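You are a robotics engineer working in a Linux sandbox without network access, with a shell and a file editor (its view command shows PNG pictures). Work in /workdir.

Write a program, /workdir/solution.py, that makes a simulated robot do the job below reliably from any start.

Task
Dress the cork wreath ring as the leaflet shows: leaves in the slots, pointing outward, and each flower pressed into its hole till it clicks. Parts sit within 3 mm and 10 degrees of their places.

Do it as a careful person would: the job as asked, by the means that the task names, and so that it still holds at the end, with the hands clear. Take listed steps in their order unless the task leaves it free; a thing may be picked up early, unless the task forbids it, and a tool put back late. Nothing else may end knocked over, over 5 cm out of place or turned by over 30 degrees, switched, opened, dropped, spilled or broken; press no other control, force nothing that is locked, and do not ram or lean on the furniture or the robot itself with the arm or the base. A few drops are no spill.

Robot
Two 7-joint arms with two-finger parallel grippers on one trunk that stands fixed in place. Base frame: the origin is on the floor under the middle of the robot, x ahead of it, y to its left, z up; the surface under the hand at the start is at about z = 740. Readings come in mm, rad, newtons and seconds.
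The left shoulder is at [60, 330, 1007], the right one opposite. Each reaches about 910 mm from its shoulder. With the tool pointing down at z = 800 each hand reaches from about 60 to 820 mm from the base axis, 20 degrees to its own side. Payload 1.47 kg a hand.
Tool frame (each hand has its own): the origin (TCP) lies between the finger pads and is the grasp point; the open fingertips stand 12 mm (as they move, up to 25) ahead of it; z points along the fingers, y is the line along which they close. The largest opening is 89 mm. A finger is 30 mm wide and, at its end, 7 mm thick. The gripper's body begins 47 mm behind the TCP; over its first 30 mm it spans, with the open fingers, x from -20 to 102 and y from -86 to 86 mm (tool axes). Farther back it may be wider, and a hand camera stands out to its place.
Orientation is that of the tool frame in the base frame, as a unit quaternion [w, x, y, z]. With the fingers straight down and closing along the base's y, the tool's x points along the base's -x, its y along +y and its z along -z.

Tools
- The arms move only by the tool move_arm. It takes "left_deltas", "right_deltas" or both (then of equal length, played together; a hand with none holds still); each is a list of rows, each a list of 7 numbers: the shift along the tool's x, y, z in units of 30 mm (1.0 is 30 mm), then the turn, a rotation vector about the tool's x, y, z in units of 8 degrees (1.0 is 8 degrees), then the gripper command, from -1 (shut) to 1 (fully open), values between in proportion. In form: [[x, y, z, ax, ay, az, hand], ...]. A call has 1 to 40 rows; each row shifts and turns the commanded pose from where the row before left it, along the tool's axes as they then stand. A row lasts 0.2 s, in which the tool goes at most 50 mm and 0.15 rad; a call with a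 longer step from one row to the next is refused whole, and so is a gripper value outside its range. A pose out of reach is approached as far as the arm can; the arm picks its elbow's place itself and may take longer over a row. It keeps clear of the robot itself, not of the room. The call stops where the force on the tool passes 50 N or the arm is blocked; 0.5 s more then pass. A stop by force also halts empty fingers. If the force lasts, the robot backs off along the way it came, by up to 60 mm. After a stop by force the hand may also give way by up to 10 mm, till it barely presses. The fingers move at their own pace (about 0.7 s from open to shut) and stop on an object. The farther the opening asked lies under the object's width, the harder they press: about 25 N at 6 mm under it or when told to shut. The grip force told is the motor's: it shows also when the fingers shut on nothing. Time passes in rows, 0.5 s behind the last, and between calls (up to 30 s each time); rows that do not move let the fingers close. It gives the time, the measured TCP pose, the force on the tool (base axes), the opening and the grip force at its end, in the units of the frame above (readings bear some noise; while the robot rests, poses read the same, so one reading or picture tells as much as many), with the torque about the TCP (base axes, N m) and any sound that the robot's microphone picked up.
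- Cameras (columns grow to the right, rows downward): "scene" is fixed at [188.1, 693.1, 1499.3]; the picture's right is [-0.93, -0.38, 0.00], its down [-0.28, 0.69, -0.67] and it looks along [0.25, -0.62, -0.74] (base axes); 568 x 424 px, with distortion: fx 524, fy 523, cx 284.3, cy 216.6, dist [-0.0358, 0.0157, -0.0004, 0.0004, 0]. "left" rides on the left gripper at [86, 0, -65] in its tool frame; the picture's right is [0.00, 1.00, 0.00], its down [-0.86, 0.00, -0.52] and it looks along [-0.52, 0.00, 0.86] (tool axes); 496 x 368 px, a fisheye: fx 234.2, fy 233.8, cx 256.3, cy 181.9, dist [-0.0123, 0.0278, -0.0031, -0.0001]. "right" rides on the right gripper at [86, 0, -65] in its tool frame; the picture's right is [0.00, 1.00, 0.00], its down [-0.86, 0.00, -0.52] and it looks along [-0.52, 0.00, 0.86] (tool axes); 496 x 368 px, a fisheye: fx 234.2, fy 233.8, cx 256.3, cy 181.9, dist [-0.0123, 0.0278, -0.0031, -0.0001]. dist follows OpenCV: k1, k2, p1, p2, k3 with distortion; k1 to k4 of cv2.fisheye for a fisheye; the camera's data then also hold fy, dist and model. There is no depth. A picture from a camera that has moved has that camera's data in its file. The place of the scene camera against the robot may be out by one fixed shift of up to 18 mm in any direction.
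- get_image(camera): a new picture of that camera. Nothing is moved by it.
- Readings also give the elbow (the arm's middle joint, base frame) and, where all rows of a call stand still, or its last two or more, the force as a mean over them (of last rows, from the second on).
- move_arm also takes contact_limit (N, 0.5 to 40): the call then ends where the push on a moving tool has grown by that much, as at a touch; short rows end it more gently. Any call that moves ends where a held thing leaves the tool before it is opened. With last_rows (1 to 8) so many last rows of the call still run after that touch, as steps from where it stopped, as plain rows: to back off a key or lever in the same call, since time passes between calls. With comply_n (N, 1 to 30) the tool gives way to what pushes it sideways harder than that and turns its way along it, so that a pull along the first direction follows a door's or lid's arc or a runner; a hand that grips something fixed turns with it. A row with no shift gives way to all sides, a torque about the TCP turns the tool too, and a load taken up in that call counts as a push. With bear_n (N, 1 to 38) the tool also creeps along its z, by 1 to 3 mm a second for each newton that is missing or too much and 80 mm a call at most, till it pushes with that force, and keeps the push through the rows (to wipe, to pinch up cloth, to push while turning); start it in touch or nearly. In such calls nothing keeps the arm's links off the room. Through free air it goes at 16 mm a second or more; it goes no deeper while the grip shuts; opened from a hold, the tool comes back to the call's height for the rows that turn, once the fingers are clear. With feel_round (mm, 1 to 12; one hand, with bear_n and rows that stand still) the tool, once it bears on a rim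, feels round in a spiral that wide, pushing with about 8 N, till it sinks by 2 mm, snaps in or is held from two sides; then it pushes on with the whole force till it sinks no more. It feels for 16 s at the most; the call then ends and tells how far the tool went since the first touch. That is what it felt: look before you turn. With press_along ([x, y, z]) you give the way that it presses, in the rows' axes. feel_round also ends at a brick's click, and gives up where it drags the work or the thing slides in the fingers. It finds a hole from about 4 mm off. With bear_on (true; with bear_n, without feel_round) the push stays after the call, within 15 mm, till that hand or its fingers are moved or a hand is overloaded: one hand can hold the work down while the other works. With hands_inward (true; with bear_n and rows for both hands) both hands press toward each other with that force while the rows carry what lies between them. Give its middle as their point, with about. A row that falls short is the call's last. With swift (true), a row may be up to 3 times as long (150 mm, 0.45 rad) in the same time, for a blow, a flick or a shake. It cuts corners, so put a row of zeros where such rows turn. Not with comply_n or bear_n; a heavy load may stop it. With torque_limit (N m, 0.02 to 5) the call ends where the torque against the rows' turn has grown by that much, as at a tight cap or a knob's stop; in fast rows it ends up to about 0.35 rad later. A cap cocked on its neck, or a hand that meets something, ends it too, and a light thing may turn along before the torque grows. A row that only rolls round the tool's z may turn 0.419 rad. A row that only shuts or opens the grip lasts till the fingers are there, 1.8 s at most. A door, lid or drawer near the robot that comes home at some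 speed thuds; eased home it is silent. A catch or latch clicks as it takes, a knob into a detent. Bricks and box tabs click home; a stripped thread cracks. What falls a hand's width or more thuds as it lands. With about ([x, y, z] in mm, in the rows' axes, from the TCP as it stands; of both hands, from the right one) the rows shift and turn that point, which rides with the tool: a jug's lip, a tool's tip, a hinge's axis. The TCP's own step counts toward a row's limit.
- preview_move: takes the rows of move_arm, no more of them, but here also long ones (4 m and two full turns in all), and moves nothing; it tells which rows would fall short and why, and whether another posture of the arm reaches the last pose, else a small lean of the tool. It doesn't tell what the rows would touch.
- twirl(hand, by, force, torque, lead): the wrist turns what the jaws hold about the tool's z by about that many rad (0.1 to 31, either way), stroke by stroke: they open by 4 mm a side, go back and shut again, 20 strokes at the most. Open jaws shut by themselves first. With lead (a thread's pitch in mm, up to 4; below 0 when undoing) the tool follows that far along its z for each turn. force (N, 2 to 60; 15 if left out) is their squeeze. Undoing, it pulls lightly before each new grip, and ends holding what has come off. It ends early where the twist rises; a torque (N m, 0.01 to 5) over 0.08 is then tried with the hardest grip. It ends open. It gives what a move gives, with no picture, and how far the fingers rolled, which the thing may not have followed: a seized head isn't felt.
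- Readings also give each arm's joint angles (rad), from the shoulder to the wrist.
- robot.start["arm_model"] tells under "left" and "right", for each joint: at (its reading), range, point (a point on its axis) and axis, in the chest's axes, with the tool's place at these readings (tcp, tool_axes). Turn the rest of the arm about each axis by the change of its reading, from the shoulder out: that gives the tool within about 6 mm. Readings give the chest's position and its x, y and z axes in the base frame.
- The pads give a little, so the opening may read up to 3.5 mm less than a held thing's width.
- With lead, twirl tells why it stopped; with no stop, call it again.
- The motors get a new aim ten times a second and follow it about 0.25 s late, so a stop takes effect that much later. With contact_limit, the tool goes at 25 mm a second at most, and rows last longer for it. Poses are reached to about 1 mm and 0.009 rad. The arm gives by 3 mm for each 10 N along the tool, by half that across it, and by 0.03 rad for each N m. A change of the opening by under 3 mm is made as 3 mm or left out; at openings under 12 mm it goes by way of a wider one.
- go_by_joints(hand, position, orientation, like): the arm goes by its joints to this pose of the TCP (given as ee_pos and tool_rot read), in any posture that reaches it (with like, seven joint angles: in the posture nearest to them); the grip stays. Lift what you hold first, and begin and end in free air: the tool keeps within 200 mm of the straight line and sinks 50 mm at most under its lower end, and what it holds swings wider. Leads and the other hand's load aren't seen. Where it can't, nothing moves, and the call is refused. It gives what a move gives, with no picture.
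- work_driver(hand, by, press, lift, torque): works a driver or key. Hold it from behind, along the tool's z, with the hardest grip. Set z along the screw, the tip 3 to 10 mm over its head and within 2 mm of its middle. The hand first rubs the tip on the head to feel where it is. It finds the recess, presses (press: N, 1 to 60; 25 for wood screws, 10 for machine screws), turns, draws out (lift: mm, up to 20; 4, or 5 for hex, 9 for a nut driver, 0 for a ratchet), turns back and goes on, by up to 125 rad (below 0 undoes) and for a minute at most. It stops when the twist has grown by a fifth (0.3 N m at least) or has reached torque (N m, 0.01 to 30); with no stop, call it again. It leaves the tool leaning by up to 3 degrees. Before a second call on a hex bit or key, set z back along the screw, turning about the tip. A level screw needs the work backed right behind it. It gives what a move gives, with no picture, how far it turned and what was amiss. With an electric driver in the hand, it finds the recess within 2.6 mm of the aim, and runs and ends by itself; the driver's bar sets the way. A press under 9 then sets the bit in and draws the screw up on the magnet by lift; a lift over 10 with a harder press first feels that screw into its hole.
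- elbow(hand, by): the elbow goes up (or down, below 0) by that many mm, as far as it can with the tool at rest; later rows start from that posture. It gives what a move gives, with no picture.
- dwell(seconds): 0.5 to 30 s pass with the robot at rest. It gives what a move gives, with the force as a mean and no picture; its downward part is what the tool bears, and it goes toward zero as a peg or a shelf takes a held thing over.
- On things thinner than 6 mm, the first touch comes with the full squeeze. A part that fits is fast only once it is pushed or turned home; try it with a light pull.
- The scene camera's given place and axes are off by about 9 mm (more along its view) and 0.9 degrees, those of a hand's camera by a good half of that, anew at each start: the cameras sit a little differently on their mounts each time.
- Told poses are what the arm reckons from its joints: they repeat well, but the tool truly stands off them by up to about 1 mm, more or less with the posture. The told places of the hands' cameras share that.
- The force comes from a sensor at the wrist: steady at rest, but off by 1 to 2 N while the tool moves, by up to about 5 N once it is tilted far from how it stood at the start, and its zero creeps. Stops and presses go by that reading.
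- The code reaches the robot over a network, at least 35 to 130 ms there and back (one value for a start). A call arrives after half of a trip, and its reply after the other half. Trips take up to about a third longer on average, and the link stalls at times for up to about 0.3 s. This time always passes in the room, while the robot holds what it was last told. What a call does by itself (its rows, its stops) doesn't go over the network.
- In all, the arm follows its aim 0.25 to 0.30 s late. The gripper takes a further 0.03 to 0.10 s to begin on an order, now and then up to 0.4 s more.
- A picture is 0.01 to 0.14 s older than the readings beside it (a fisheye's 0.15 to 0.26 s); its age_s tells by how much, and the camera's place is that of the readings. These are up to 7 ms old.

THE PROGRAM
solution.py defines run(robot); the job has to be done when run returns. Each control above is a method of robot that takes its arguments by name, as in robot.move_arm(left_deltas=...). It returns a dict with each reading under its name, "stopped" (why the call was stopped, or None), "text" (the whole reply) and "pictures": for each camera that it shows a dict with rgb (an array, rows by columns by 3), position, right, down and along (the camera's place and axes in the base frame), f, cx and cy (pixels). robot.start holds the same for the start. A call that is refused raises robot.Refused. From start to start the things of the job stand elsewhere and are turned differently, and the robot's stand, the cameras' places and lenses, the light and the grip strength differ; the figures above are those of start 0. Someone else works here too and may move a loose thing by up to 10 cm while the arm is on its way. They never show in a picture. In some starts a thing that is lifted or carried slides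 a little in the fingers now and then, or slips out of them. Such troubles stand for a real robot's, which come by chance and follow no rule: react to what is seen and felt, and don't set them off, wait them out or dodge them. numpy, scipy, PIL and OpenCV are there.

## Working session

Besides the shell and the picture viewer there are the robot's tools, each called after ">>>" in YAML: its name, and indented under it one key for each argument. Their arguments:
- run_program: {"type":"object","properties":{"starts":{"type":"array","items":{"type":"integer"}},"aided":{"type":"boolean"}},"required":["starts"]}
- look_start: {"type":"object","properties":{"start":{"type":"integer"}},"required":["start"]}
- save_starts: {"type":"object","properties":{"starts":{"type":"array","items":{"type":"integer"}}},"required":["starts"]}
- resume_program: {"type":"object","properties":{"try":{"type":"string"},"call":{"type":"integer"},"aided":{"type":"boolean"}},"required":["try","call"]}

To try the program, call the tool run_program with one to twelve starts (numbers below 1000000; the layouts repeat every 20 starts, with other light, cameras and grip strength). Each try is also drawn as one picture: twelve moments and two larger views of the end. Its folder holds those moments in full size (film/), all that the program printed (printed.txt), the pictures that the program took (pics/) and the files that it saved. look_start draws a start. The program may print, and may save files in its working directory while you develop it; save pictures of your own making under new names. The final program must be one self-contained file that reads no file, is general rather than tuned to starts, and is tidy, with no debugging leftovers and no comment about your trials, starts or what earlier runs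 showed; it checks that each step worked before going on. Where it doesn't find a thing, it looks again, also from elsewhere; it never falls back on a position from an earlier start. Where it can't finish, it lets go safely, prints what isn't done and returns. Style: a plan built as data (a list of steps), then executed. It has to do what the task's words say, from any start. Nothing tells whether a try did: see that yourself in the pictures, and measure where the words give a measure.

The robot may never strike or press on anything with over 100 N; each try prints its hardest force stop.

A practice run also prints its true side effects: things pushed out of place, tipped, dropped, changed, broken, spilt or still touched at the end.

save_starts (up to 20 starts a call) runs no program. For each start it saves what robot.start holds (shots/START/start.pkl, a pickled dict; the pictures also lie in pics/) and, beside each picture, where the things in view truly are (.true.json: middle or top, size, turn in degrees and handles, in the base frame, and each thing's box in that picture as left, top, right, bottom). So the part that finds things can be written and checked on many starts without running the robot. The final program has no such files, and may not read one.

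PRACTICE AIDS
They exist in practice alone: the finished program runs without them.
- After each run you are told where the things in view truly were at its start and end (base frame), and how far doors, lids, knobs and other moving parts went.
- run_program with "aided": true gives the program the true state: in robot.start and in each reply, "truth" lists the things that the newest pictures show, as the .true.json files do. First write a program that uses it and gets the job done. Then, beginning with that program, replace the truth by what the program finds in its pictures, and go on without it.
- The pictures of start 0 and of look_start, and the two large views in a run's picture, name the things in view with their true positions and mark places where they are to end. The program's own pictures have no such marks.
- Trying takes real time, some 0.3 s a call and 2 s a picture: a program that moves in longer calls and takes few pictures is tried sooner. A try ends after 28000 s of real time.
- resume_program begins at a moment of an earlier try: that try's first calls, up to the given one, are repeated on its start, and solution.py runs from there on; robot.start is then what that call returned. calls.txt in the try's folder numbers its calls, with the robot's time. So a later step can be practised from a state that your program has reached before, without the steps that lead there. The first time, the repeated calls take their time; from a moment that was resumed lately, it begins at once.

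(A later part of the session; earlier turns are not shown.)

>>> run_program:
  starts: [92,100,101,103,104,105,106,107,110,111,117,119]
  aided: true

```text
start 92: the program ran to its end; ended at 1258 s after 813 calls; force stops 0; side effects: none; picture: runs/027_start92/film.png
truly, at the start (base frame, mm): cork wreath ring middle [563.0, -22.0, 757.0], turned 57.0 degrees; leaf pick middle [449.0, 351.0, 759.0], turned 7.0 degrees; leaf pick middle [465.0, 243.0, 759.0], turned -90.0 degrees; leaf pick middle [525.0, 350.0, 759.0], turned -90.0 degrees; leaf pick middle [718.0, 390.0, 747.0], turned 44.0 degrees; leaf pick middle [585.0, 350.0, 759.0], turned -90.0 degrees; leaf pick middle [585.0, 243.0, 759.0], turned -90.0 degrees; leaf pick middle [645.0, 350.0, 759.0], turned -90.0 degrees; leaf pick middle [645.0, 243.0, 759.0], turned -90.0 degrees; paper rose middle [655.0, -475.0, 765.0], turned 27.0 degrees; paper poppy middle [654.0, -270.0, 769.0], turned -51.0 degrees; paper dahlia middle [502.0, -342.0, 769.0], turned -11.0 degrees; paper poppy middle [577.0, -343.0, 769.0], turned 173.0 degrees; paper rose middle [504.0, -267.0, 769.0], turned 69.0 degrees; paper dahlia middle [411.0, -321.0, 765.0], turned -6.0 degrees; paper poppy middle [466.0, -503.0, 765.0], turned 77.0 degrees
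truly, at the end (base frame, mm): cork wreath ring middle [549.0, -25.0, 757.0], turned 57.0 degrees; leaf pick middle [680.0, 26.0, 765.0], turned 21.0 degrees; leaf pick middle [557.0, -165.0, 765.0], turned -87.0 degrees; leaf pick middle [473.0, -143.0, 765.0], turned -123.0 degrees; leaf pick middle [418.0, -76.0, 765.0], turned -159.0 degrees; leaf pick middle [414.0, 11.0, 765.0], turned 165.0 degrees; leaf pick middle [461.0, 83.0, 765.0], turned 129.0 degrees; leaf pick middle [542.0, 115.0, 765.0], turned 93.0 degrees; leaf pick middle [625.0, 93.0, 765.0], turned 57.0 degrees; paper rose middle [468.0, 27.0, 775.0], turned 51.0 degrees; paper poppy middle [624.0, 36.0, 775.0], turned 22.0 degrees; paper dahlia middle [574.0, 69.0, 775.0], turned 142.0 degrees; paper poppy middle [514.0, 65.0, 775.0], turned 49.0 degrees; paper rose middle [585.0, -116.0, 775.0], turned 51.0 degrees; paper dahlia middle [452.0, -31.0, 775.0], turned 97.0 degrees; paper poppy middle [474.0, -87.0, 775.0], turned 45.0 degrees
put: the left arm fell short
put: the left arm fell short
The wreath is dressed.

start 100: the program ran to its end; ended at 1446 s after 948 calls; force stops 0; side effects: none; picture: runs/027_start100/film.png
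truly, at the start (base frame, mm): cork wreath ring middle [405.0, -29.0, 757.0], turned -19.0 degrees; leaf pick middle [315.0, 350.0, 759.0], turned -90.0 degrees; leaf pick middle [293.0, 219.0, 759.0], turned -46.0 degrees; leaf pick middle [517.0, 406.0, 754.0], turned -70.0 degrees; leaf pick middle [375.0, 243.0, 759.0], turned -90.0 degrees; leaf pick middle [435.0, 350.0, 759.0], turned -90.0 degrees; leaf pick middle [435.0, 243.0, 759.0], turned -90.0 degrees; leaf pick middle [568.0, 266.0, 751.0], turned -89.0 degrees; leaf pick middle [510.0, 233.0, 759.0], turned -177.0 degrees; paper rose middle [276.0, -360.0, 765.0], turned 29.0 degrees; paper poppy middle [538.0, -252.0, 756.0], turned 81.0 degrees; paper dahlia middle [387.0, -512.0, 765.0], turned 149.0 degrees; paper poppy middle [273.0, -518.0, 765.0], turned -143.0 degrees; paper rose middle [273.0, -258.0, 756.0], turned -140.0 degrees; paper dahlia middle [405.0, -350.0, 769.0], turned 110.0 degrees; paper poppy middle [480.0, -425.0, 769.0], turned 150.0 degrees
truly, at the end (base frame, mm): cork wreath ring middle [404.0, -22.0, 757.0], turned -18.0 degrees; leaf pick middle [488.0, 91.0, 765.0], turned 53.0 degrees; leaf pick middle [486.0, -136.0, 765.0], turned -54.0 degrees; leaf pick middle [406.0, 118.0, 765.0], turned 90.0 degrees; leaf pick middle [538.0, 20.0, 765.0], turned 18.0 degrees; leaf pick middle [537.0, -67.0, 765.0], turned -19.0 degrees; leaf pick middle [270.0, -64.0, 765.0], turned -162.0 degrees; leaf pick middle [271.0, 23.0, 765.0], turned 162.0 degrees; paper rose middle [434.0, -114.0, 775.0], turned 53.0 degrees; paper poppy middle [482.0, -79.0, 775.0], turned -61.0 degrees; paper dahlia middle [307.0, -21.0, 775.0], turned -82.0 degrees; paper poppy middle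 [326.0, 36.0, 775.0], turned -35.0 degrees; paper rose middle [325.0, -78.0, 775.0], turned 1.0 degrees; paper dahlia middle [375.0, 71.0, 775.0], turned 134.0 degrees; paper poppy middle [483.0, 35.0, 775.0], turned -79.0 degrees; paper dahlia middle [501.0, -23.0, 775.0], turned -86.0 degrees
put: the left arm did not get through: stopped in row 5 (left hand): the held thing left the tool; the commanded pose is now the measured one
The wreath is dressed.

start 101: the program ran to its end; ended at 1187 s after 804 calls; force stops 0; side effects: none; picture: runs/027_start101/film.png
truly, at the start (base frame, mm): cork wreath ring middle [413.0, 34.0, 757.0], turned -97.0 degrees; leaf pick middle [296.0, 386.0, 759.0], turned 25.0 degrees; leaf pick middle [309.0, 282.0, 759.0], turned -92.0 degrees; leaf pick middle [264.0, 482.0, 747.0], turned 159.0 degrees; leaf pick middle [553.0, 467.0, 747.0], turned 7.0 degrees; leaf pick middle [433.0, 384.0, 759.0], turned -92.0 degrees; leaf pick middle [429.0, 277.0, 759.0], turned -92.0 degrees; leaf pick middle [493.0, 382.0, 759.0], turned -92.0 degrees; leaf pick middle [489.0, 275.0, 759.0], turned -92.0 degrees; paper rose middle [286.0, -466.0, 765.0], turned 82.0 degrees; paper poppy middle [496.0, -198.0, 769.0], turned -42.0 degrees; paper dahlia middle [385.0, -446.0, 765.0], turned -87.0 degrees; paper poppy middle [441.0, -357.0, 769.0], turned 38.0 degrees; paper rose middle [292.0, -373.0, 762.0], turned 97.0 degrees; paper dahlia middle [432.0, -282.0, 769.0], turned 118.0 degrees; paper poppy middle [476.0, -443.0, 765.0], turned -75.0 degrees
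truly, at the end (base frame, mm): cork wreath ring middle [414.0, 39.0, 757.0], turned -96.0 degrees; leaf pick middle [485.0, -82.0, 765.0], turned -60.0 degrees; leaf pick middle [428.0, 179.0, 765.0], turned 84.0 degrees; leaf pick middle [321.0, -66.0, 765.0], turned -131.0 degrees; leaf pick middle [401.0, -101.0, 765.0], turned -96.0 degrees; leaf pick middle [507.0, 144.0, 765.0], turned 48.0 degrees; leaf pick middle [343.0, 160.0, 765.0], turned 120.0 degrees; leaf pick middle [551.0, 69.0, 765.0], turned 12.0 degrees; leaf pick middle [543.0, -17.0, 765.0], turned -24.0 degrees; paper rose middle [511.0, 30.0, 775.0], turned -174.0 degrees; paper poppy middle [487.0, -25.0, 775.0], turned 11.0 degrees; paper dahlia middle [435.0, -56.0, 775.0], turned -71.0 degrees; paper poppy middle [453.0, 128.0, 775.0], turned 55.0 degrees; paper rose middle [331.0, -10.0, 775.0], turned -95.0 degrees; paper dahlia middle [498.0, 88.0, 775.0], turned -103.0 degrees; paper poppy middle [376.0, -50.0, 775.0], turned -94.0 degrees
The wreath is dressed.

start 103: the program ran to its end; ended at 1615 s after 1132 calls; force stops 0; side effects: none; picture: runs/027_start103/film.png
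truly, at the start (base frame, mm): cork wreath ring middle [456.0, -20.0, 757.0], turned 24.0 degrees; leaf pick middle [365.0, 350.0, 759.0], turned -90.0 degrees; leaf pick middle [365.0, 243.0, 759.0], turned -90.0 degrees; leaf pick middle [425.0, 389.0, 759.0], turned -48.0 degrees; leaf pick middle [298.0, 330.0, 747.0], turned -128.0 degrees; leaf pick middle [485.0, 350.0, 759.0], turned -90.0 degrees; leaf pick middle [485.0, 243.0, 759.0], turned -90.0 degrees; leaf pick middle [574.0, 315.0, 754.0], turned 154.0 degrees; leaf pick middle [545.0, 243.0, 759.0], turned -90.0 degrees; paper rose middle [311.0, -491.0, 765.0], turned -87.0 degrees; paper poppy middle [583.0, -359.0, 756.0], turned 29.0 degrees; paper dahlia middle [321.0, -405.0, 756.0], turned -117.0 degrees; paper poppy middle [455.0, -425.0, 769.0], turned 30.0 degrees; paper rose middle [380.0, -275.0, 769.0], turned 70.0 degrees; paper dahlia middle [402.0, -509.0, 765.0], turned -103.0 degrees; paper poppy middle [530.0, -425.0, 769.0], turned 150.0 degrees
truly, at the end (base frame, mm): cork wreath ring middle [457.0, -17.0, 757.0], turned 25.0 degrees; leaf pick middle [441.0, 122.0, 765.0], turned 97.0 degrees; leaf pick middle [362.0, 86.0, 765.0], turned 133.0 degrees; leaf pick middle [319.0, 10.0, 765.0], turned 169.0 degrees; leaf pick middle [286.0, 339.0, 753.0], turned -121.0 degrees; leaf pick middle [585.0, 42.0, 765.0], turned 24.0 degrees; leaf pick middle [595.0, -45.0, 765.0], turned -11.0 degrees; leaf pick middle [389.0, -140.0, 765.0], turned -119.0 degrees; leaf pick middle [525.0, 105.0, 765.0], turned 61.0 degrees; paper rose middle [417.0, 71.0, 775.0], turned -22.0 degrees; paper poppy middle [361.0, -29.0, 775.0], turned 6.0 degrees; paper dahlia middle [386.0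, -83.0, 775.0], turned 167.0 degrees; paper poppy middle [476.0, 78.0, 775.0], turned 44.0 degrees; paper rose middle [542.0, -65.0, 775.0], turned 96.0 degrees; paper dahlia middle [373.0, 30.0, 775.0], turned -3.0 degrees; paper poppy middle [554.0, -6.0, 775.0], turned -109.0 degrees
put: the right arm fell short
put: the right arm fell short
put: the right arm fell short
put: the right arm fell short
put: the right arm fell short
put: the right arm fell short
put: the right arm did not get through: stopped in row 5 (right hand): the held thing left the tool; the commanded pose is now the measured one
Not done: leaf in slot 7

start 104: the program ran to its end; ended at 1308 s after 831 calls; force stops 0; side effects: none; picture: runs/027_start104/film.png
truly, at the start (base frame, mm): cork wreath ring middle [480.0, 85.0, 757.0], turned -157.0 degrees; leaf pick middle [350.0, 453.0, 759.0], turned -12.0 degrees; leaf pick middle [306.0, 358.0, 751.0], turned 73.0 degrees; leaf pick middle [387.0, 545.0, 747.0], turned 145.0 degrees; leaf pick middle [613.0, 387.0, 747.0], turned 54.0 degrees; leaf pick middle [485.0, 450.0, 759.0], turned -90.0 degrees; leaf pick middle [485.0, 343.0, 759.0], turned -90.0 degrees; leaf pick middle [545.0, 450.0, 759.0], turned -90.0 degrees; leaf pick middle [545.0, 343.0, 759.0], turned -90.0 degrees; paper rose middle [380.0, -325.0, 769.0], turned -90.0 degrees; paper poppy middle [530.0, -175.0, 769.0], turned -50.0 degrees; paper dahlia middle [306.0, -259.0, 765.0], turned -160.0 degrees; paper poppy middle [385.0, -394.0, 765.0], turned -90.0 degrees; paper rose middle [305.0, -184.0, 765.0], turned -105.0 degrees; paper dahlia middle [306.0, -355.0, 765.0], turned 91.0 degrees; paper poppy middle [518.0,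 -384.0, 756.0], turned 27.0 degrees
truly, at the end (base frame, mm): cork wreath ring middle [461.0, 74.0, 757.0], turned -158.0 degrees; leaf pick middle [551.0, -33.0, 765.0], turned -49.0 degrees; leaf pick middle [386.0, -46.0, 765.0], turned -122.0 degrees; leaf pick middle [330.0, 21.0, 765.0], turned -158.0 degrees; leaf pick middle [471.0, -66.0, 765.0], turned -86.0 degrees; leaf pick middle [534.0, 193.0, 765.0], turned 58.0 degrees; leaf pick middle [597.0, 41.0, 765.0], turned -13.0 degrees; leaf pick middle [324.0, 108.0, 765.0], turned 166.0 degrees; leaf pick middle [590.0, 127.0, 765.0], turned 22.0 degrees; paper rose middle [484.0, 168.0, 775.0], turned 35.0 degrees; paper poppy middle [557.0, 81.0, 775.0], turned -142.0 degrees; paper dahlia middle [386.0, 11.0, 775.0], turned -35.0 degrees; paper poppy middle [364.0, 67.0, 775.0], turned 30.0 degrees; paper rose middle [497.0, -16.0, 775.0], turned -138.0 degrees; paper dahlia middle [543.0, 22.0, 775.0], turned -22.0 degrees; paper poppy middle [437.0, -20.0, 775.0], turned -70.0 degrees
The wreath is dressed.

start 105: the program ran to its end; ended at 1233 s after 832 calls; force stops 0; side effects: none; picture: runs/027_start105/film.png
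truly, at the start (base frame, mm): cork wreath ring middle [464.0, 18.0, 757.0], turned 116.0 degrees; leaf pick middle [365.0, 400.0, 759.0], turned -90.0 degrees; leaf pick middle [365.0, 293.0, 759.0], turned -90.0 degrees; leaf pick middle [619.0, 281.0, 747.0], turned -22.0 degrees; leaf pick middle [308.0, 407.0, 747.0], turned -97.0 degrees; leaf pick middle [485.0, 400.0, 759.0], turned -90.0 degrees; leaf pick middle [485.0, 293.0, 759.0], turned -90.0 degrees; leaf pick middle [574.0, 413.0, 754.0], turned 149.0 degrees; leaf pick middle [545.0, 293.0, 759.0], turned -90.0 degrees; paper rose middle [322.0, -381.0, 756.0], turned -83.0 degrees; paper poppy middle [530.0, -225.0, 769.0], turned -50.0 degrees; paper dahlia middle [305.0, -307.0, 765.0], turned -115.0 degrees; paper poppy middle [358.0, -469.0, 765.0], turned 109.0 degrees; paper rose middle [380.0, -225.0, 769.0], turned 70.0 degrees; paper dahlia middle [455.0, -300.0, 769.0], turned 110.0 degrees; paper poppy middle [549.0, -433.0, 756.0], turned -149.0 degrees
truly, at the end (base frame, mm): cork wreath ring middle [466.0, 23.0, 757.0], turned 118.0 degrees; leaf pick middle [531.0, -101.0, 765.0], turned -62.0 degrees; leaf pick middle [399.0, 147.0, 765.0], turned 118.0 degrees; leaf pick middle [368.0, -78.0, 765.0], turned -134.0 degrees; leaf pick middle [446.0, -116.0, 765.0], turned -98.0 degrees; leaf pick middle [592.0, -38.0, 765.0], turned -26.0 degrees; leaf pick middle [339.0, 85.0, 765.0], turned 153.0 degrees; leaf pick middle [328.0, -2.0, 765.0], turned -170.0 degrees; leaf pick middle [485.0, 162.0, 765.0], turned 82.0 degrees; paper rose middle [380.0, -23.0, 775.0], turned 53.0 degrees; paper poppy middle [449.0, 118.0, 775.0], turned 114.0 degrees; paper dahlia middle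 [423.0, -64.0, 775.0], turned -151.0 degrees; paper poppy middle [483.0, -73.0, 775.0], turned 137.0 degrees; paper rose middle [508.0, 110.0, 775.0], turned -162.0 degrees; paper dahlia middle [396.0, 90.0, 775.0], turned 165.0 degrees; paper poppy middle [370.0, 36.0, 775.0], turned -132.0 degrees
The wreath is dressed.

start 106: the program ran to its end; ended at 1187 s after 796 calls; force stops 0; side effects: none; picture: runs/027_start106/film.png
truly, at the start (base frame, mm): cork wreath ring middle [645.0, 19.0, 757.0], turned 3.0 degrees; leaf pick middle [465.0, 350.0, 759.0], turned -90.0 degrees; leaf pick middle [427.0, 202.0, 754.0], turned -80.0 degrees; leaf pick middle [457.0, 452.0, 747.0], turned 95.0 degrees; leaf pick middle [525.0, 243.0, 759.0], turned -90.0 degrees; leaf pick middle [585.0, 350.0, 759.0], turned -90.0 degrees; leaf pick middle [585.0, 243.0, 759.0], turned -90.0 degrees; leaf pick middle [632.0, 463.0, 751.0], turned 132.0 degrees; leaf pick middle [645.0, 243.0, 759.0], turned -90.0 degrees; paper rose middle [407.0, -257.0, 765.0], turned -13.0 degrees; paper poppy middle [649.0, -257.0, 769.0], turned -51.0 degrees; paper dahlia middle [497.0, -328.0, 769.0], turned -11.0 degrees; paper poppy middle [405.0, -417.0, 765.0], turned 53.0 degrees; paper rose middle [484.0, -517.0, 765.0], turned 69.0 degrees; paper dahlia middle [572.0, -330.0, 769.0], turned 109.0 degrees; paper poppy middle [615.0, -490.0, 765.0], turned -89.0 degrees
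truly, at the end (base frame, mm): cork wreath ring middle [530.0, 16.0, 757.0], turned 6.0 degrees; leaf pick middle [474.0, 144.0, 765.0], turned 113.0 degrees; leaf pick middle [409.0, 86.0, 765.0], turned 150.0 degrees; leaf pick middle [390.0, 2.0, 765.0], turned -174.0 degrees; leaf pick middle [669.0, 31.0, 765.0], turned 7.0 degrees; leaf pick middle [651.0, -54.0, 765.0], turned -30.0 degrees; leaf pick middle [560.0, 153.0, 765.0], turned 78.0 degrees; leaf pick middle [425.0, -78.0, 765.0], turned -138.0 degrees; leaf pick middle [634.0, 110.0, 765.0], turned 42.0 degrees; paper rose middle [481.0, -68.0, 775.0], turned -68.0 degrees; paper poppy middle [578.0, 100.0, 775.0], turned 119.0 degrees; paper dahlia middle [618.0, 55.0, 775.0], turned -69.0 degrees; paper poppy middle [435.0, 36.0, 775.0], turned 157.0 degrees; paper rose middle [594.0, -57.0, 775.0], turned -28.0 degrees; paper dahlia middle [441.0, -24.0, 775.0], turned -128.0 degrees; paper poppy middle [625.0, -5.0, 775.0], turned -167.0 degrees
The wreath is dressed.

start 107: the program ran to its end; ended at 1186 s after 767 calls; force stops 0; side effects: none; picture: runs/027_start107/film.png
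truly, at the start (base frame, mm): cork wreath ring middle [567.0, 56.0, 757.0], turned -69.0 degrees; leaf pick middle [465.0, 450.0, 759.0], turned -90.0 degrees; leaf pick middle [465.0, 343.0, 759.0], turned -90.0 degrees; leaf pick middle [545.0, 529.0, 747.0], turned -10.0 degrees; leaf pick middle [396.0, 443.0, 747.0], turned 154.0 degrees; leaf pick middle [585.0, 450.0, 759.0], turned -90.0 degrees; leaf pick middle [585.0, 343.0, 759.0], turned -90.0 degrees; leaf pick middle [674.0, 488.0, 754.0], turned 145.0 degrees; leaf pick middle [645.0, 343.0, 759.0], turned -90.0 degrees; paper rose middle [406.0, -181.0, 765.0], turned 91.0 degrees; paper poppy middle [630.0, -175.0, 769.0], turned -50.0 degrees; paper dahlia middle [425.0, -257.0, 765.0], turned -151.0 degrees; paper poppy middle [555.0, -325.0, 769.0], turned 30.0 degrees; paper rose middle [480.0, -175.0, 769.0], turned 70.0 degrees; paper dahlia middle [555.0, -250.0, 769.0], turned 110.0 degrees; paper poppy middle [610.0, -419.0, 765.0], turned -45.0 degrees
truly, at the end (base frame, mm): cork wreath ring middle [533.0, 26.0, 757.0], turned -67.0 degrees; leaf pick middle [672.0, 39.0, 765.0], turned 6.0 degrees; leaf pick middle [479.0, 156.0, 765.0], turned 111.0 degrees; leaf pick middle [501.0, -110.0, 765.0], turned -103.0 degrees; leaf pick middle [413.0, 99.0, 765.0], turned 148.0 degrees; leaf pick middle [654.0, -45.0, 765.0], turned -29.0 degrees; leaf pick middle [565.0, 163.0, 765.0], turned 75.0 degrees; leaf pick middle [588.0, -103.0, 765.0], turned -66.0 degrees; leaf pick middle [639.0, 118.0, 765.0], turned 41.0 degrees; paper rose middle [483.0, -57.0, 775.0], turned 20.0 degrees; paper poppy middle [627.0, 4.0, 775.0], turned 160.0 degrees; paper dahlia middle [469.0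, 100.0, 775.0], turned -113.0 degrees; paper poppy middle [524.0, 123.0, 775.0], turned -156.0 degrees; paper rose middle [622.0, 64.0, 775.0], turned -32.0 degrees; paper dahlia middle [583.0, 109.0, 775.0], turned -126.0 degrees; paper poppy middle [541.0, -70.0, 775.0], turned -35.0 degrees
The wreath is dressed.

start 110: the program ran to its end; ended at 1253 s after 831 calls; force stops 0; side effects: none; picture: runs/027_start110/film.png
truly, at the start (base frame, mm): cork wreath ring middle [511.0, 22.0, 757.0], turned -171.0 degrees; leaf pick middle [400.0, 397.0, 759.0], turned 6.0 degrees; leaf pick middle [415.0, 293.0, 759.0], turned -90.0 degrees; leaf pick middle [423.0, 499.0, 747.0], turned 43.0 degrees; leaf pick middle [475.0, 293.0, 759.0], turned -90.0 degrees; leaf pick middle [535.0, 400.0, 759.0], turned -90.0 degrees; leaf pick middle [535.0, 293.0, 759.0], turned -90.0 degrees; leaf pick middle [632.0, 415.0, 754.0], turned -107.0 degrees; leaf pick middle [610.0, 281.0, 759.0], turned 166.0 degrees; paper rose middle [358.0, -345.0, 765.0], turned -109.0 degrees; paper poppy middle [638.0, -203.0, 756.0], turned -102.0 degrees; paper dahlia middle [380.0, -466.0, 765.0], turned -130.0 degrees; paper poppy middle [463.0, -467.0, 765.0], turned 48.0 degrees; paper rose middle [355.0, -250.0, 765.0], turned 161.0 degrees; paper dahlia middle [505.0, -300.0, 769.0], turned 110.0 degrees; paper poppy middle [582.0, -443.0, 765.0], turned 89.0 degrees
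truly, at the end (base frame, mm): cork wreath ring middle [515.0, 24.0, 757.0], turned -170.0 degrees; leaf pick middle [640.0, -38.0, 765.0], turned -26.0 degrees; leaf pick middle [580.0, -100.0, 765.0], turned -62.0 degrees; leaf pick middle [416.0, -77.0, 765.0], turned -134.0 degrees; leaf pick middle [653.0, 48.0, 765.0], turned 10.0 degrees; leaf pick middle [389.0, 86.0, 765.0], turned 154.0 degrees; leaf pick middle [612.0, 125.0, 765.0], turned 46.0 degrees; leaf pick middle [495.0, -115.0, 765.0], turned -98.0 degrees; leaf pick middle [376.0, 1.0, 765.0], turned -170.0 degrees; paper rose middle [445.0, 92.0, 775.0], turned -51.0 degrees; paper poppy middle [472.0, -63.0, 775.0], turned 38.0 degrees; paper dahlia middle [429.0, -21.0, 775.0], turned 28.0 degrees; paper poppy middle [419.0, 38.0, 775.0], turned 155.0 degrees; paper rose middle [531.0, -71.0, 775.0], turned 145.0 degrees; paper dahlia middle [584.0, -43.0, 775.0], turned 144.0 degrees; paper poppy middle [611.0, 10.0, 775.0], turned 16.0 degrees
The wreath is dressed.

start 111: the program ran to its end; ended at 1291 s after 850 calls; force stops 0; side effects: none; picture: runs/027_start111/film.png
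truly, at the start (base frame, mm): cork wreath ring middle [454.0, 134.0, 757.0], turned -87.0 degrees; leaf pick middle [309.0, 494.0, 759.0], turned -92.0 degrees; leaf pick middle [306.0, 387.0, 759.0], turned -92.0 degrees; leaf pick middle [524.0, 575.0, 747.0], turned -6.0 degrees; leaf pick middle [428.0, 558.0, 747.0], turned 10.0 degrees; leaf pick middle [429.0, 490.0, 759.0], turned -92.0 degrees; leaf pick middle [426.0, 383.0, 759.0], turned -92.0 degrees; leaf pick middle [489.0, 489.0, 759.0], turned -92.0 degrees; leaf pick middle [486.0, 382.0, 759.0], turned -92.0 degrees; paper rose middle [394.0, -343.0, 765.0], turned 81.0 degrees; paper poppy middle [480.0, -125.0, 769.0], turned -50.0 degrees; paper dahlia middle [271.0, -209.0, 756.0], turned -76.0 degrees; paper poppy middle [255.0, -288.0, 765.0], turned -177.0 degrees; paper rose middle [319.0, -333.0, 756.0], turned 173.0 degrees; paper dahlia middle [405.0, -200.0, 769.0], turned 110.0 degrees; paper poppy middle [488.0, -340.0, 765.0], turned 72.0 degrees
truly, at the end (base frame, mm): cork wreath ring middle [439.0, 112.0, 757.0], turned -86.0 degrees; leaf pick middle [575.0, 77.0, 765.0], turned -13.0 degrees; leaf pick middle [350.0, 220.0, 765.0], turned 129.0 degrees; leaf pick middle [448.0, -28.0, 765.0], turned -86.0 degrees; leaf pick middle [529.0, 4.0, 765.0], turned -50.0 degrees; leaf pick middle [363.0, -7.0, 765.0], turned -123.0 degrees; leaf pick middle [569.0, 164.0, 765.0], turned 22.0 degrees; leaf pick middle [431.0, 252.0, 765.0], turned 92.0 degrees; leaf pick middle [514.0, 230.0, 765.0], turned 57.0 degrees; paper rose middle [357.0, 164.0, 775.0], turned -52.0 degrees; paper poppy middle [463.0, 206.0, 775.0], turned 76.0 degrees; paper dahlia middle [475.0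, 21.0, 775.0], turned -56.0 degrees; paper poppy middle [521.0, 60.0, 775.0], turned 72.0 degrees; paper rose middle [364.0, 50.0, 775.0], turned -146.0 degrees; paper dahlia middle [403.0, 202.0, 775.0], turned -73.0 degrees; paper poppy middle [415.0, 18.0, 775.0], turned 49.0 degrees
The wreath is dressed.

start 117: the program ran to its end; ended at 1286 s after 860 calls; force stops 0; side effects: none; picture: runs/027_start117/film.png
truly, at the start (base frame, mm): cork wreath ring middle [580.0, 50.0, 757.0], turned 161.0 degrees; leaf pick middle [455.0, 424.0, 759.0], turned -85.0 degrees; leaf pick middle [465.0, 318.0, 759.0], turned -85.0 degrees; leaf pick middle [521.0, 527.0, 747.0], turned 2.0 degrees; leaf pick middle [400.0, 329.0, 753.0], turned 81.0 degrees; leaf pick middle [575.0, 436.0, 759.0], turned -85.0 degrees; leaf pick middle [585.0, 329.0, 759.0], turned -85.0 degrees; leaf pick middle [662.0, 474.0, 754.0], turned -137.0 degrees; leaf pick middle [645.0, 335.0, 759.0], turned -85.0 degrees; paper rose middle [446.0, -383.0, 756.0], turned 170.0 degrees; paper poppy middle [689.0, -165.0, 756.0], turned -151.0 degrees; paper dahlia middle [480.0, -250.0, 769.0], turned -10.0 degrees; paper poppy middle [551.0, -395.0, 765.0], turned 126.0 degrees; paper rose middle [480.0, -175.0, 769.0], turned 70.0 degrees; paper dahlia middle [555.0, -250.0, 769.0], turned 110.0 degrees; paper poppy middle [689.0, -356.0, 756.0], turned -155.0 degrees
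truly, at the end (base frame, mm): cork wreath ring middle [509.0, 27.0, 757.0], turned 160.0 degrees; leaf pick middle [644.0, 67.0, 765.0], turned 17.0 degrees; leaf pick middle [431.0, 143.0, 765.0], turned 123.0 degrees; leaf pick middle [375.0, -13.0, 765.0], turned -163.0 degrees; leaf pick middle [425.0, -85.0, 765.0], turned -126.0 degrees; leaf pick middle [642.0, -19.0, 765.0], turned -18.0 degrees; leaf pick middle [590.0, -88.0, 765.0], turned -53.0 degrees; leaf pick middle [506.0, -113.0, 765.0], turned -91.0 degrees; leaf pick middle [377.0, 74.0, 765.0], turned 160.0 degrees; paper rose middle [477.0, -64.0, 775.0], turned 46.0 degrees; paper poppy middle [429.0, -28.0, 775.0], turned 149.0 degrees; paper dahlia middle [606.0, 24.0, 775.0], turned -105.0 degrees; paper poppy middle [586.0, -32.0, 775.0], turned 9.0 degrees; paper rose middle [589.0, 82.0, 775.0], turned -3.0 degrees; paper dahlia middle [537.0, -66.0, 775.0], turned 103.0 degrees; paper poppy middle [433.0, 86.0, 775.0], turned 77.0 degrees
The wreath is dressed.

start 119: the program ran to its end; ended at 1875 s after 1259 calls; force stops 0; side effects: none; picture: runs/027_start119/film.png
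truly, at the start (base frame, mm): cork wreath ring middle [454.0, 4.0, 757.0], turned 148.0 degrees; leaf pick middle [365.0, 400.0, 759.0], turned -90.0 degrees; leaf pick middle [291.0, 261.0, 751.0], turned -86.0 degrees; leaf pick middle [343.0, 475.0, 747.0], turned -45.0 degrees; leaf pick middle [425.0, 293.0, 759.0], turned -90.0 degrees; leaf pick middle [485.0, 400.0, 759.0], turned -90.0 degrees; leaf pick middle [485.0, 293.0, 759.0], turned -90.0 degrees; leaf pick middle [648.0, 415.0, 751.0], turned -28.0 degrees; leaf pick middle [545.0, 293.0, 759.0], turned -90.0 degrees; paper rose middle [305.0, -368.0, 765.0], turned 63.0 degrees; paper poppy middle [392.0, -462.0, 765.0], turned 44.0 degrees; paper dahlia middle [380.0, -300.0, 769.0], turned -10.0 degrees; paper poppy middle [455.0, -375.0, 769.0], turned 30.0 degrees; paper rose middle [380.0, -225.0, 769.0], turned 70.0 degrees; paper dahlia middle [306.0, -236.0, 765.0], turned 66.0 degrees; paper poppy middle [537.0, -424.0, 765.0], turned -53.0 degrees
truly, at the end (base frame, mm): cork wreath ring middle [453.0, 9.0, 757.0], turned 148.0 degrees; leaf pick middle [572.0, -65.0, 765.0], turned -32.0 degrees; leaf pick middle [312.0, -1.0, 765.0], turned -178.0 degrees; leaf pick middle [333.0, 83.0, 765.0], turned 149.0 degrees; leaf pick middle [506.0, -121.0, 765.0], turned -68.0 degrees; leaf pick middle [399.0, 139.0, 765.0], turned 114.0 degrees; leaf pick middle [345.0, -82.0, 765.0], turned -139.0 degrees; leaf pick middle [419.0, -128.0, 765.0], turned -104.0 degrees; leaf pick middle [592.0, 19.0, 765.0], turned 4.0 degrees; paper rose middle [402.0, -74.0, 775.0], turned 35.0 degrees; paper poppy middle [363.0, -28.0, 775.0], turned -178.0 degrees; paper dahlia middle [547.0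, -14.0, 775.0], turned 44.0 degrees; paper poppy middle [390.0, 83.0, 775.0], turned 64.0 degrees; paper rose middle [445.0, 106.0, 775.0], turned 56.0 degrees; paper dahlia middle [460.0, -88.0, 775.0], turned 129.0 degrees; paper poppy middle [515.0, -65.0, 775.0], turned -9.0 degrees
put: the left arm did not get through: stopped in row 4 (left hand): the held thing left the tool; the commanded pose is now the measured one
put: the fingers did not shut on the leaf as they should
put: the dahlia is no longer where it was
The wreath is dressed.
```

```bash
cd /workdir; grep -h -B3 -m2 SHORT runs/027_start103/log.txt | cut -c1-220; echo; grep -h -E 'SHORT|REFUSED' runs/027_start103/log.txt | tail -3 | cut -c1-220; echo; grep -h -E 'SHORT|REFUSED' runs/027_start{92,10[0-24-7],11*}/log.txt | cut -c1-240
```

```text
546s p68 part leaf [299.0 362.0 746.7] 90.19 0.97 -122.82 0.91 None
546s p68 NO GRASP
560s p70 REFUSED it found no way there; nothing moved [157.7 295.8 870.0] [13.3 -4.3 -108.0] [280.2 350.2 870.3] (1.25 0.77 0.01 1.28 -0.01 0.84 0.01) (1.42 0.49 0.00 1.75 -0.07 0.67 0.21)
563s p70 SHORT [157.7 295.8 870.0] [13.3 -4.3 -108.0] [216.9 322.5 869.9] (1.33 0.61 0.02 1.56 -0.04 0.73 0.11) (1.42 0.49 0.00 1.75 -0.07 0.67 0.21)
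--
631s p87 part leaf [298.9 362.3 746.7] 90.04 0.97 -122.56 0.92 None
631s p87 NO GRASP
645s p89 REFUSED it found no way there; nothing moved [157.7 295.9 870.0] [13.3 -4.3 -107.9] [280.8 350.5 870.7] (1.25 0.77 0.01 1.27 -0.01 0.85 0.01) (1.43 0.49 0.00 1.75 -0.07 0.67 0.21)
649s p89 SHORT [157.7 295.9 870.0] [13.3 -4.3 -107.9] [217.6 322.0 870.3] (1.33 0.61 0.01 1.56 -0.04 0.74 0.11) (1.43 0.49 0.00 1.75 -0.07 0.67 0.21)

976s p160 REFUSED it found no way there; nothing moved [280.6 350.8 870.0] [13.3 -4.3 -107.9] [347.9 234.2 869.9] (1.09 0.48 0.01 1.75 0.06 0.66 -0.21) (1.26 0.77 0.00 1.27 -0.00 0.85 -0.00)
979s p161 REFUSED it found no way there; nothing moved [157.7 296.0 870.0] [13.3 -4.3 -107.9] [280.5 350.7 869.8] (1.25 0.77 0.01 1.28 -0.01 0.84 0.01) (1.42 0.49 0.00 1.75 -0.07 0.67 0.21)
983s p161 SHORT [157.7 296.0 870.0] [13.3 -4.3 -107.9] [217.1 322.7 870.2] (1.33 0.61 0.02 1.55 -0.04 0.74 0.11) (1.42 0.49 0.00 1.75 -0.07 0.67 0.21)

136s p23 REFUSED it found no way there; nothing moved [649.5 9.8 895.0] [0.0 -0.0 20.7] [650.1 10.7 894.3] (3.06 -1.25 -1.70 1.02 -1.23 1.63 -1.85) (0.50 0.79 0.00 1.10 -0.00 1.25 -2.28)
185s p27 SHORT [664.2 15.6 870.0] [-0.4 1.1 22.0] [664.9 16.9 846.2] (3.06 -1.41 -1.57 0.99 -1.42 1.66 -1.84) (0.48 0.88 0.00 1.01 0.02 1.26 -2.29)
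186s p27 SHORT [664.9 16.9 870.0] [-0.5 0.8 22.0] [664.2 18.8 857.6] (3.06 -1.40 -1.57 0.98 -1.41 1.68 -1.84) (0.47 0.87 0.00 1.03 0.02 1.25 -2.29)
747s p95 REFUSED it found no way there; nothing moved [485.4 -78.5 895.0] [-0.0 -0.0 -67.9] [485.2 -78.0 894.5] (-2.05 -0.19 2.56 2.06 0.14 0.93 -1.52) (0.53 0.16 0.00 2.06 0.00 0.92 -1.42)
1128s p134 REFUSED it found no way there; nothing moved [381.6 -53.5 895.0] [-0.0 0.0 -140.1] [382.1 -53.7 895.2] (-1.58 0.09 2.30 2.33 -0.09 0.87 0.08) (0.71 -0.06 0.00 2.33 0.00 0.87 0.01)
```

```bash
cd /workdir; ls; wc -l src/*.py; cat src/d_arm.py
```

```text
__pycache__
build.py
cal0.py
close.pkl
e1.py
final.py
fits.pkl
kin.py
lens.pkl
lib0.py
lv.py
meas.py
mont.py
off.py
pics
runs
shots
show.py
sol.py
sol_old.py
solution.py
src
start0
stats.py
sub.py
t1.py
t10.py
t11.py
t12.py
t13.py
t14.py
t15.py
t16.py
t17.py
t18.py
t19.py
t2.py
t20.py
t21.py
t22.py
t23.py
t24.py
t25.py
t26.py
t27.py
t28.py
t29.py
t3.py
t30.py
t31.py
t32.py
t33.py
t34.py
t35.py
t36.py
t37.py
t38.py
t39.py
t4.py
t40.py
t41.py
t42.py
t43.py
t44.py
t45.py
t46.py
t47.py
t48.py
t49.py
t5.py
t50.py
t51.py
t52.py
t53.py
t54.py
t6.py
t7.py
t8.py
t9.py
tail1.py
tail2.py
tail3.py
tail4.py
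tail5.py
truth.py
v
vis0.py
  148 src/a_base.py
  276 src/b_view.py
  219 src/c_parts.py
  204 src/d_arm.py
  169 src/e_site.py
  171 src/f_job.py
  386 src/g_job.py
   28 src/z_dev.py
 1601 total


# ---------------------------------------------------------------- an arm

LOOK_HEIGHT, CARRY_HEIGHT, PARK_HEIGHT = 870.0, 895.0, 1000.0


class Arm:
    def __init__(self, robot, side):
        self.robot, self.side, self.sign = robot, side, 1 if side == 'left' else -1
        start, chest = robot.start, shift(*robot.start['chest position'])
        chest[:3, :3], self.model = np.transpose(start['chest axes']), start['arm_model'][side]
        self.chest, self.shoulder = chest, place(chest, self.model['point'][0])
        self.lens, self.clicked, self.ground = np.zeros(7), False, Ground(np.full(GRID.shape[:2], TABLE))
        self.read(start)
        self.asked = self.opening
        self.load = None  # the kind of part that it holds, and that part's pose in the hand

    def read(self, reply, aim=None):
        """Take in a reply. The aim is the commanded pose, from which the next rows start."""
        self.pose = shift(*reply[f'{self.side}_ee_pos'])
        self.pose[:3, :3] = Rotation.from_quat(np.roll(reply[f'{self.side}_tool_rot'], -1)).as_matrix()
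        self.opening, self.joints = reply[f'{self.side}_opening'], reply[f'{self.side}_joint angles']
        self.clicked |= bool(re.search('heard.*(snap|click)', reply['text']))
        self.stopped = reply.get('stopped')
        self.aim = self.pose if self.stopped or aim is None else aim
        self.force = np.array(reply[f'{self.side}_force'])

    # -- where it gets to

    def forward(self, joints):
        """The hand's pose at these joint angles."""
        pose, model, hand = self.chest, self.model, shift(*self.model['tcp'])
        for point, axis, change in zip(np.array(model['point']), model['axis'], np.subtract(joints, model['at'])):
            pose = pose @ shift(*point) @ turn(*np.degrees(change) * np.array(axis)) @ shift(*-point)
        hand[:3, :3] = np.transpose(model['tool_axes'])
        return pose @ hand

    def posture(self, goal):
        """The joint angles for a pose with the elbow straight up, where it stays off the wall."""
        def misfit(joints):
            error = inv(goal) @ self.forward(joints)
            return np.r_[error[:3, 3], 4 * rotation_vector(error), 300 * joints[2]]

        guess = [-self.sign * self.bearing(goal[:3, 3]), 0, 0, 115, 0, 70, self.sign * (self.twist(goal) - 180)]
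        joints = least_squares(misfit, np.radians(guess), method='lm', ftol=1e-3, xtol=1e-3).x
        return np.clip(np.radians(wrap(np.degrees(joints))), *np.transpose(self.model['range']) * 0.97)

    def bearing(self, point):
        return heading(np.asarray(point)[:2] - self.shoulder[:2])

    def twist(self, pose):
        """The hand's yaw against the arm. The wrist's last joint ends at 0 and at 360."""
        return (tool_angles(pose)[2] - self.bearing(pose[:3, 3])) % 360

    def stretch(self, pose):
        """How far the wrist is from the shoulder."""
        shoulder = (self.shoulder - pose[:3, 3]) @ pose[:3, :3]
        return np.hypot(np.hypot(*shoulder[:2]) - 76, shoulder[2] + 247)

    def reaches(self, pose):
        column = norm(place(pose, ((0, 0, 0), (100, 0, -75), (0, 0, -200)))[:, :2] - self.shoulder[:2], axis=1)
        return 185 < self.stretch(pose) < 634 and column.min() > 130

    def works_at(self, pose):
        return self.reaches(pose) and self.reaches(shift(z=CARRY_HEIGHT - pose[2, 3]) @ pose)

    def clears(self, poses):
        return all(self.ground.cost(place(pose, hand_points(89))) is not None for pose in poses)

    def strain(self, pose):
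        stretch = self.stretch(pose)
        return abs(self.twist(pose) - 180) / 200 + max(0, 250 - stretch, stretch - 590) / 30

    def hovering(self, point, twist, pitch=0.0):
        """A pose with the TCP at a point, or as near to it as the arm reaches with ease."""
        point = np.array(point, float)
        way = np.r_[compass(self.bearing(point)), 0] * (1 if norm((point - self.shoulder)[:2]) > 400 else -1)
        poses = (tool_pose(point - back * way, self.bearing(point) + twist, pitch) for back in range(0, 900, 10))
        return next(pose for pose in poses if self.reaches(pose) and self.stretch(pose) > 230)

    # -- moving

    def way(self, start, goal, step):
        """The poses after start on a straight line to goal, turning the way round that the wrist allows."""
        first, last = tool_angles(start), tool_angles(goal)
        wrist = self.bearing(start[:3, 3]) + 180 + self.sign * np.degrees(self.joints[6])
        first[2] = wrist + wrap(first[2] - wrist)
        last[2] = first[2] + wrap(last[2] - first[2])
        if abs(last[2] - first[2]) > 30 or norm((goal - start)[:2, 3]) > 100:
            last[2] = self.bearing(goal[:3, 3]) + self.twist(goal)
        swing = norm((last - first)[:2]) + abs(last - first)[2]
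        count = int(np.ceil(max(norm(goal[:3, 3] - start[:3, 3]) / step, swing / 8.3, 1)))
        shares = np.linspace(0, 1, count + 1)[1:, None]
        return [shift(*point) @ turn(x, y) @ tool_pose((0, 0, 0), yaw) for point, (x, y, yaw) in
                zip(start[:3, 3] + shares * (goal - start)[:3, 3], first + shares * (last - first))]

    def follow(self, poses, **options):
        """Pass through the poses, a row each, unless the robot stops."""
        for k in range(0, len(poses), 40):
            path, hand = [self.aim] + poses[k:k + 40], min(1, self.asked / 44.5 - 1)
            steps = [inv(here) @ there for here, there in zip(path, path[1:])]
            rows = np.array([[*(step[:3, 3] / 30), *(rotation_vector(step) / 8), hand] for step in steps])
            self.read(self.robot.move_arm(**{f'{self.side}_deltas': rows.tolist()}, **options), path[-1])
            if self.stopped:
                return
        # The arm stands a little off its aim at random, so one reading corrects the aim only in part.
        error = inv(self.aim) @ self.pose
        weight = 0.35 if norm(error[:3, 3]) < 1.3 else 1.0
        self.aim = self.aim @ nudge(weight * np.r_[error[:3, 3], rotation_vector(error)])

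    def expect_free(self):
        if self.stopped:
            raise Trouble(f'the {self.side} arm did not get through: {self.stopped}')

    def move(self, goal, step=45.0):
        """Go straight through free air and come to rest."""
        self.follow(self.way(self.aim, goal, step) + [goal] * 2)
        self.expect_free()
        if norm(self.pose[:3, 3] - goal[:3, 3]) > 12:
            note('SHORT', goal[:3, 3], tool_angles(goal), self.pose[:3, 3], list(self.joints), list(self.posture(goal)))
            raise Trouble(f'the {self.side} arm fell short')

    def feel(self, goal, limit, step):
        """Go slowly toward goal till the push grows by limit. Tells whether it did."""
        self.follow(self.way(self.aim, goal, step) + [goal] * 2, contact_limit=limit)
        return bool(self.stopped)

    def lift(self, by, step=20.0):
        self.move(shift(z=by) @ self.aim, step)

    def rise(self, height):
        if self.aim[2, 3] < height - 5:
            self.lift(height - self.aim[2, 3], 40)

    def glide(self, goal):
        """Go straight for a long way, raising the elbow every so often, since it drifts toward the wall."""
        path = self.way(self.aim, goal, 30)
        for k in range(0, len(path), 5):
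            self.follow(self.way(self.aim, path[k], 33) + path[k + 1:k + 5])
            self.expect_free()
            self.read(self.robot.elbow(hand=self.side, by=200), self.aim)
            self.expect_free()

    def arc(self, goal):
        """Where the hand passes when it goes to goal by the joints."""
        return [self.forward(joints) for joints in np.linspace(self.joints, self.posture(goal), 11)[1:-1]]

    def swing(self, goal):
        """Go by the joints."""
        orientation = np.roll(Rotation.from_matrix(goal[:3, :3]).as_quat(), 1).tolist()
        try:
            reply = self.robot.go_by_joints(hand=self.side, position=goal[:3, 3].tolist(), orientation=orientation,
                                            like=self.posture(goal).tolist())
        except self.robot.Refused as refusal:
            note('REFUSED', str(refusal), goal[:3, 3], tool_angles(goal), self.pose[:3, 3], list(self.joints), list(self.posture(goal)))
            return self.glide(goal)
        self.read(reply, goal)
        self.expect_free()

    def travel(self, goal):
        """Go up, across and down. A part is carried slowly, so that it does not fly far if it slips."""
        if norm(goal[:2, 3] - self.aim[:2, 3]) > 30 or norm(rotation_vector(inv(self.aim) @ goal)) > 20:
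            height = CARRY_HEIGHT if self.load else LOOK_HEIGHT
            self.rise(height)
            over = shift(z=max(0, height - goal[2, 3])) @ goal
            line, arc = self.way(self.aim, over, 35), self.arc(over)
            if self.load and self.clears(line) and all(map(self.reaches, line)):
                self.glide(over)
            elif not self.clears(arc):
                note('detour', self.aim[:3, 3], over[:3, 3])
                halfway = arc[len(arc) // 2]
                inner = self.shoulder[:2] + 0.7 * (halfway[:2, 3] - self.shoulder[:2])
                self.swing(self.hovering((*inner, over[2, 3] + 20), self.twist(halfway)))
            self.swing(over)
        self.move(goal)

    def lower(self, goal):
        """Feel the way down to a pose."""
        if self.feel(goal, 4, 4) and self.pose[2, 3] - goal[2, 3] > 3:
            raise Trouble(f'the {self.side} hand met something on the way down')

    def park(self, beside):
        """Wait well to the side of this y."""
        self.travel(self.hovering((340, self.sign * max(340, self.sign * beside + 450), PARK_HEIGHT), 180))

    # -- fingers and camera

    def set_fingers(self, opening):
        self.asked = max(opening, 0)
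        self.follow([self.aim])

    def grips(self):
        return self.load is not None and self.opening > self.asked + 1.5

    def holds(self, width):
        return abs(self.opening - width) < min(3.5, 0.6 * width)

    def look(self):
        return View(self.robot.get_image(camera=self.side)['pictures'][self.side], self.pose, self.opening, self.lens)

    def look_from(self, pose):
        self.travel(pose)
        return self.look()
```

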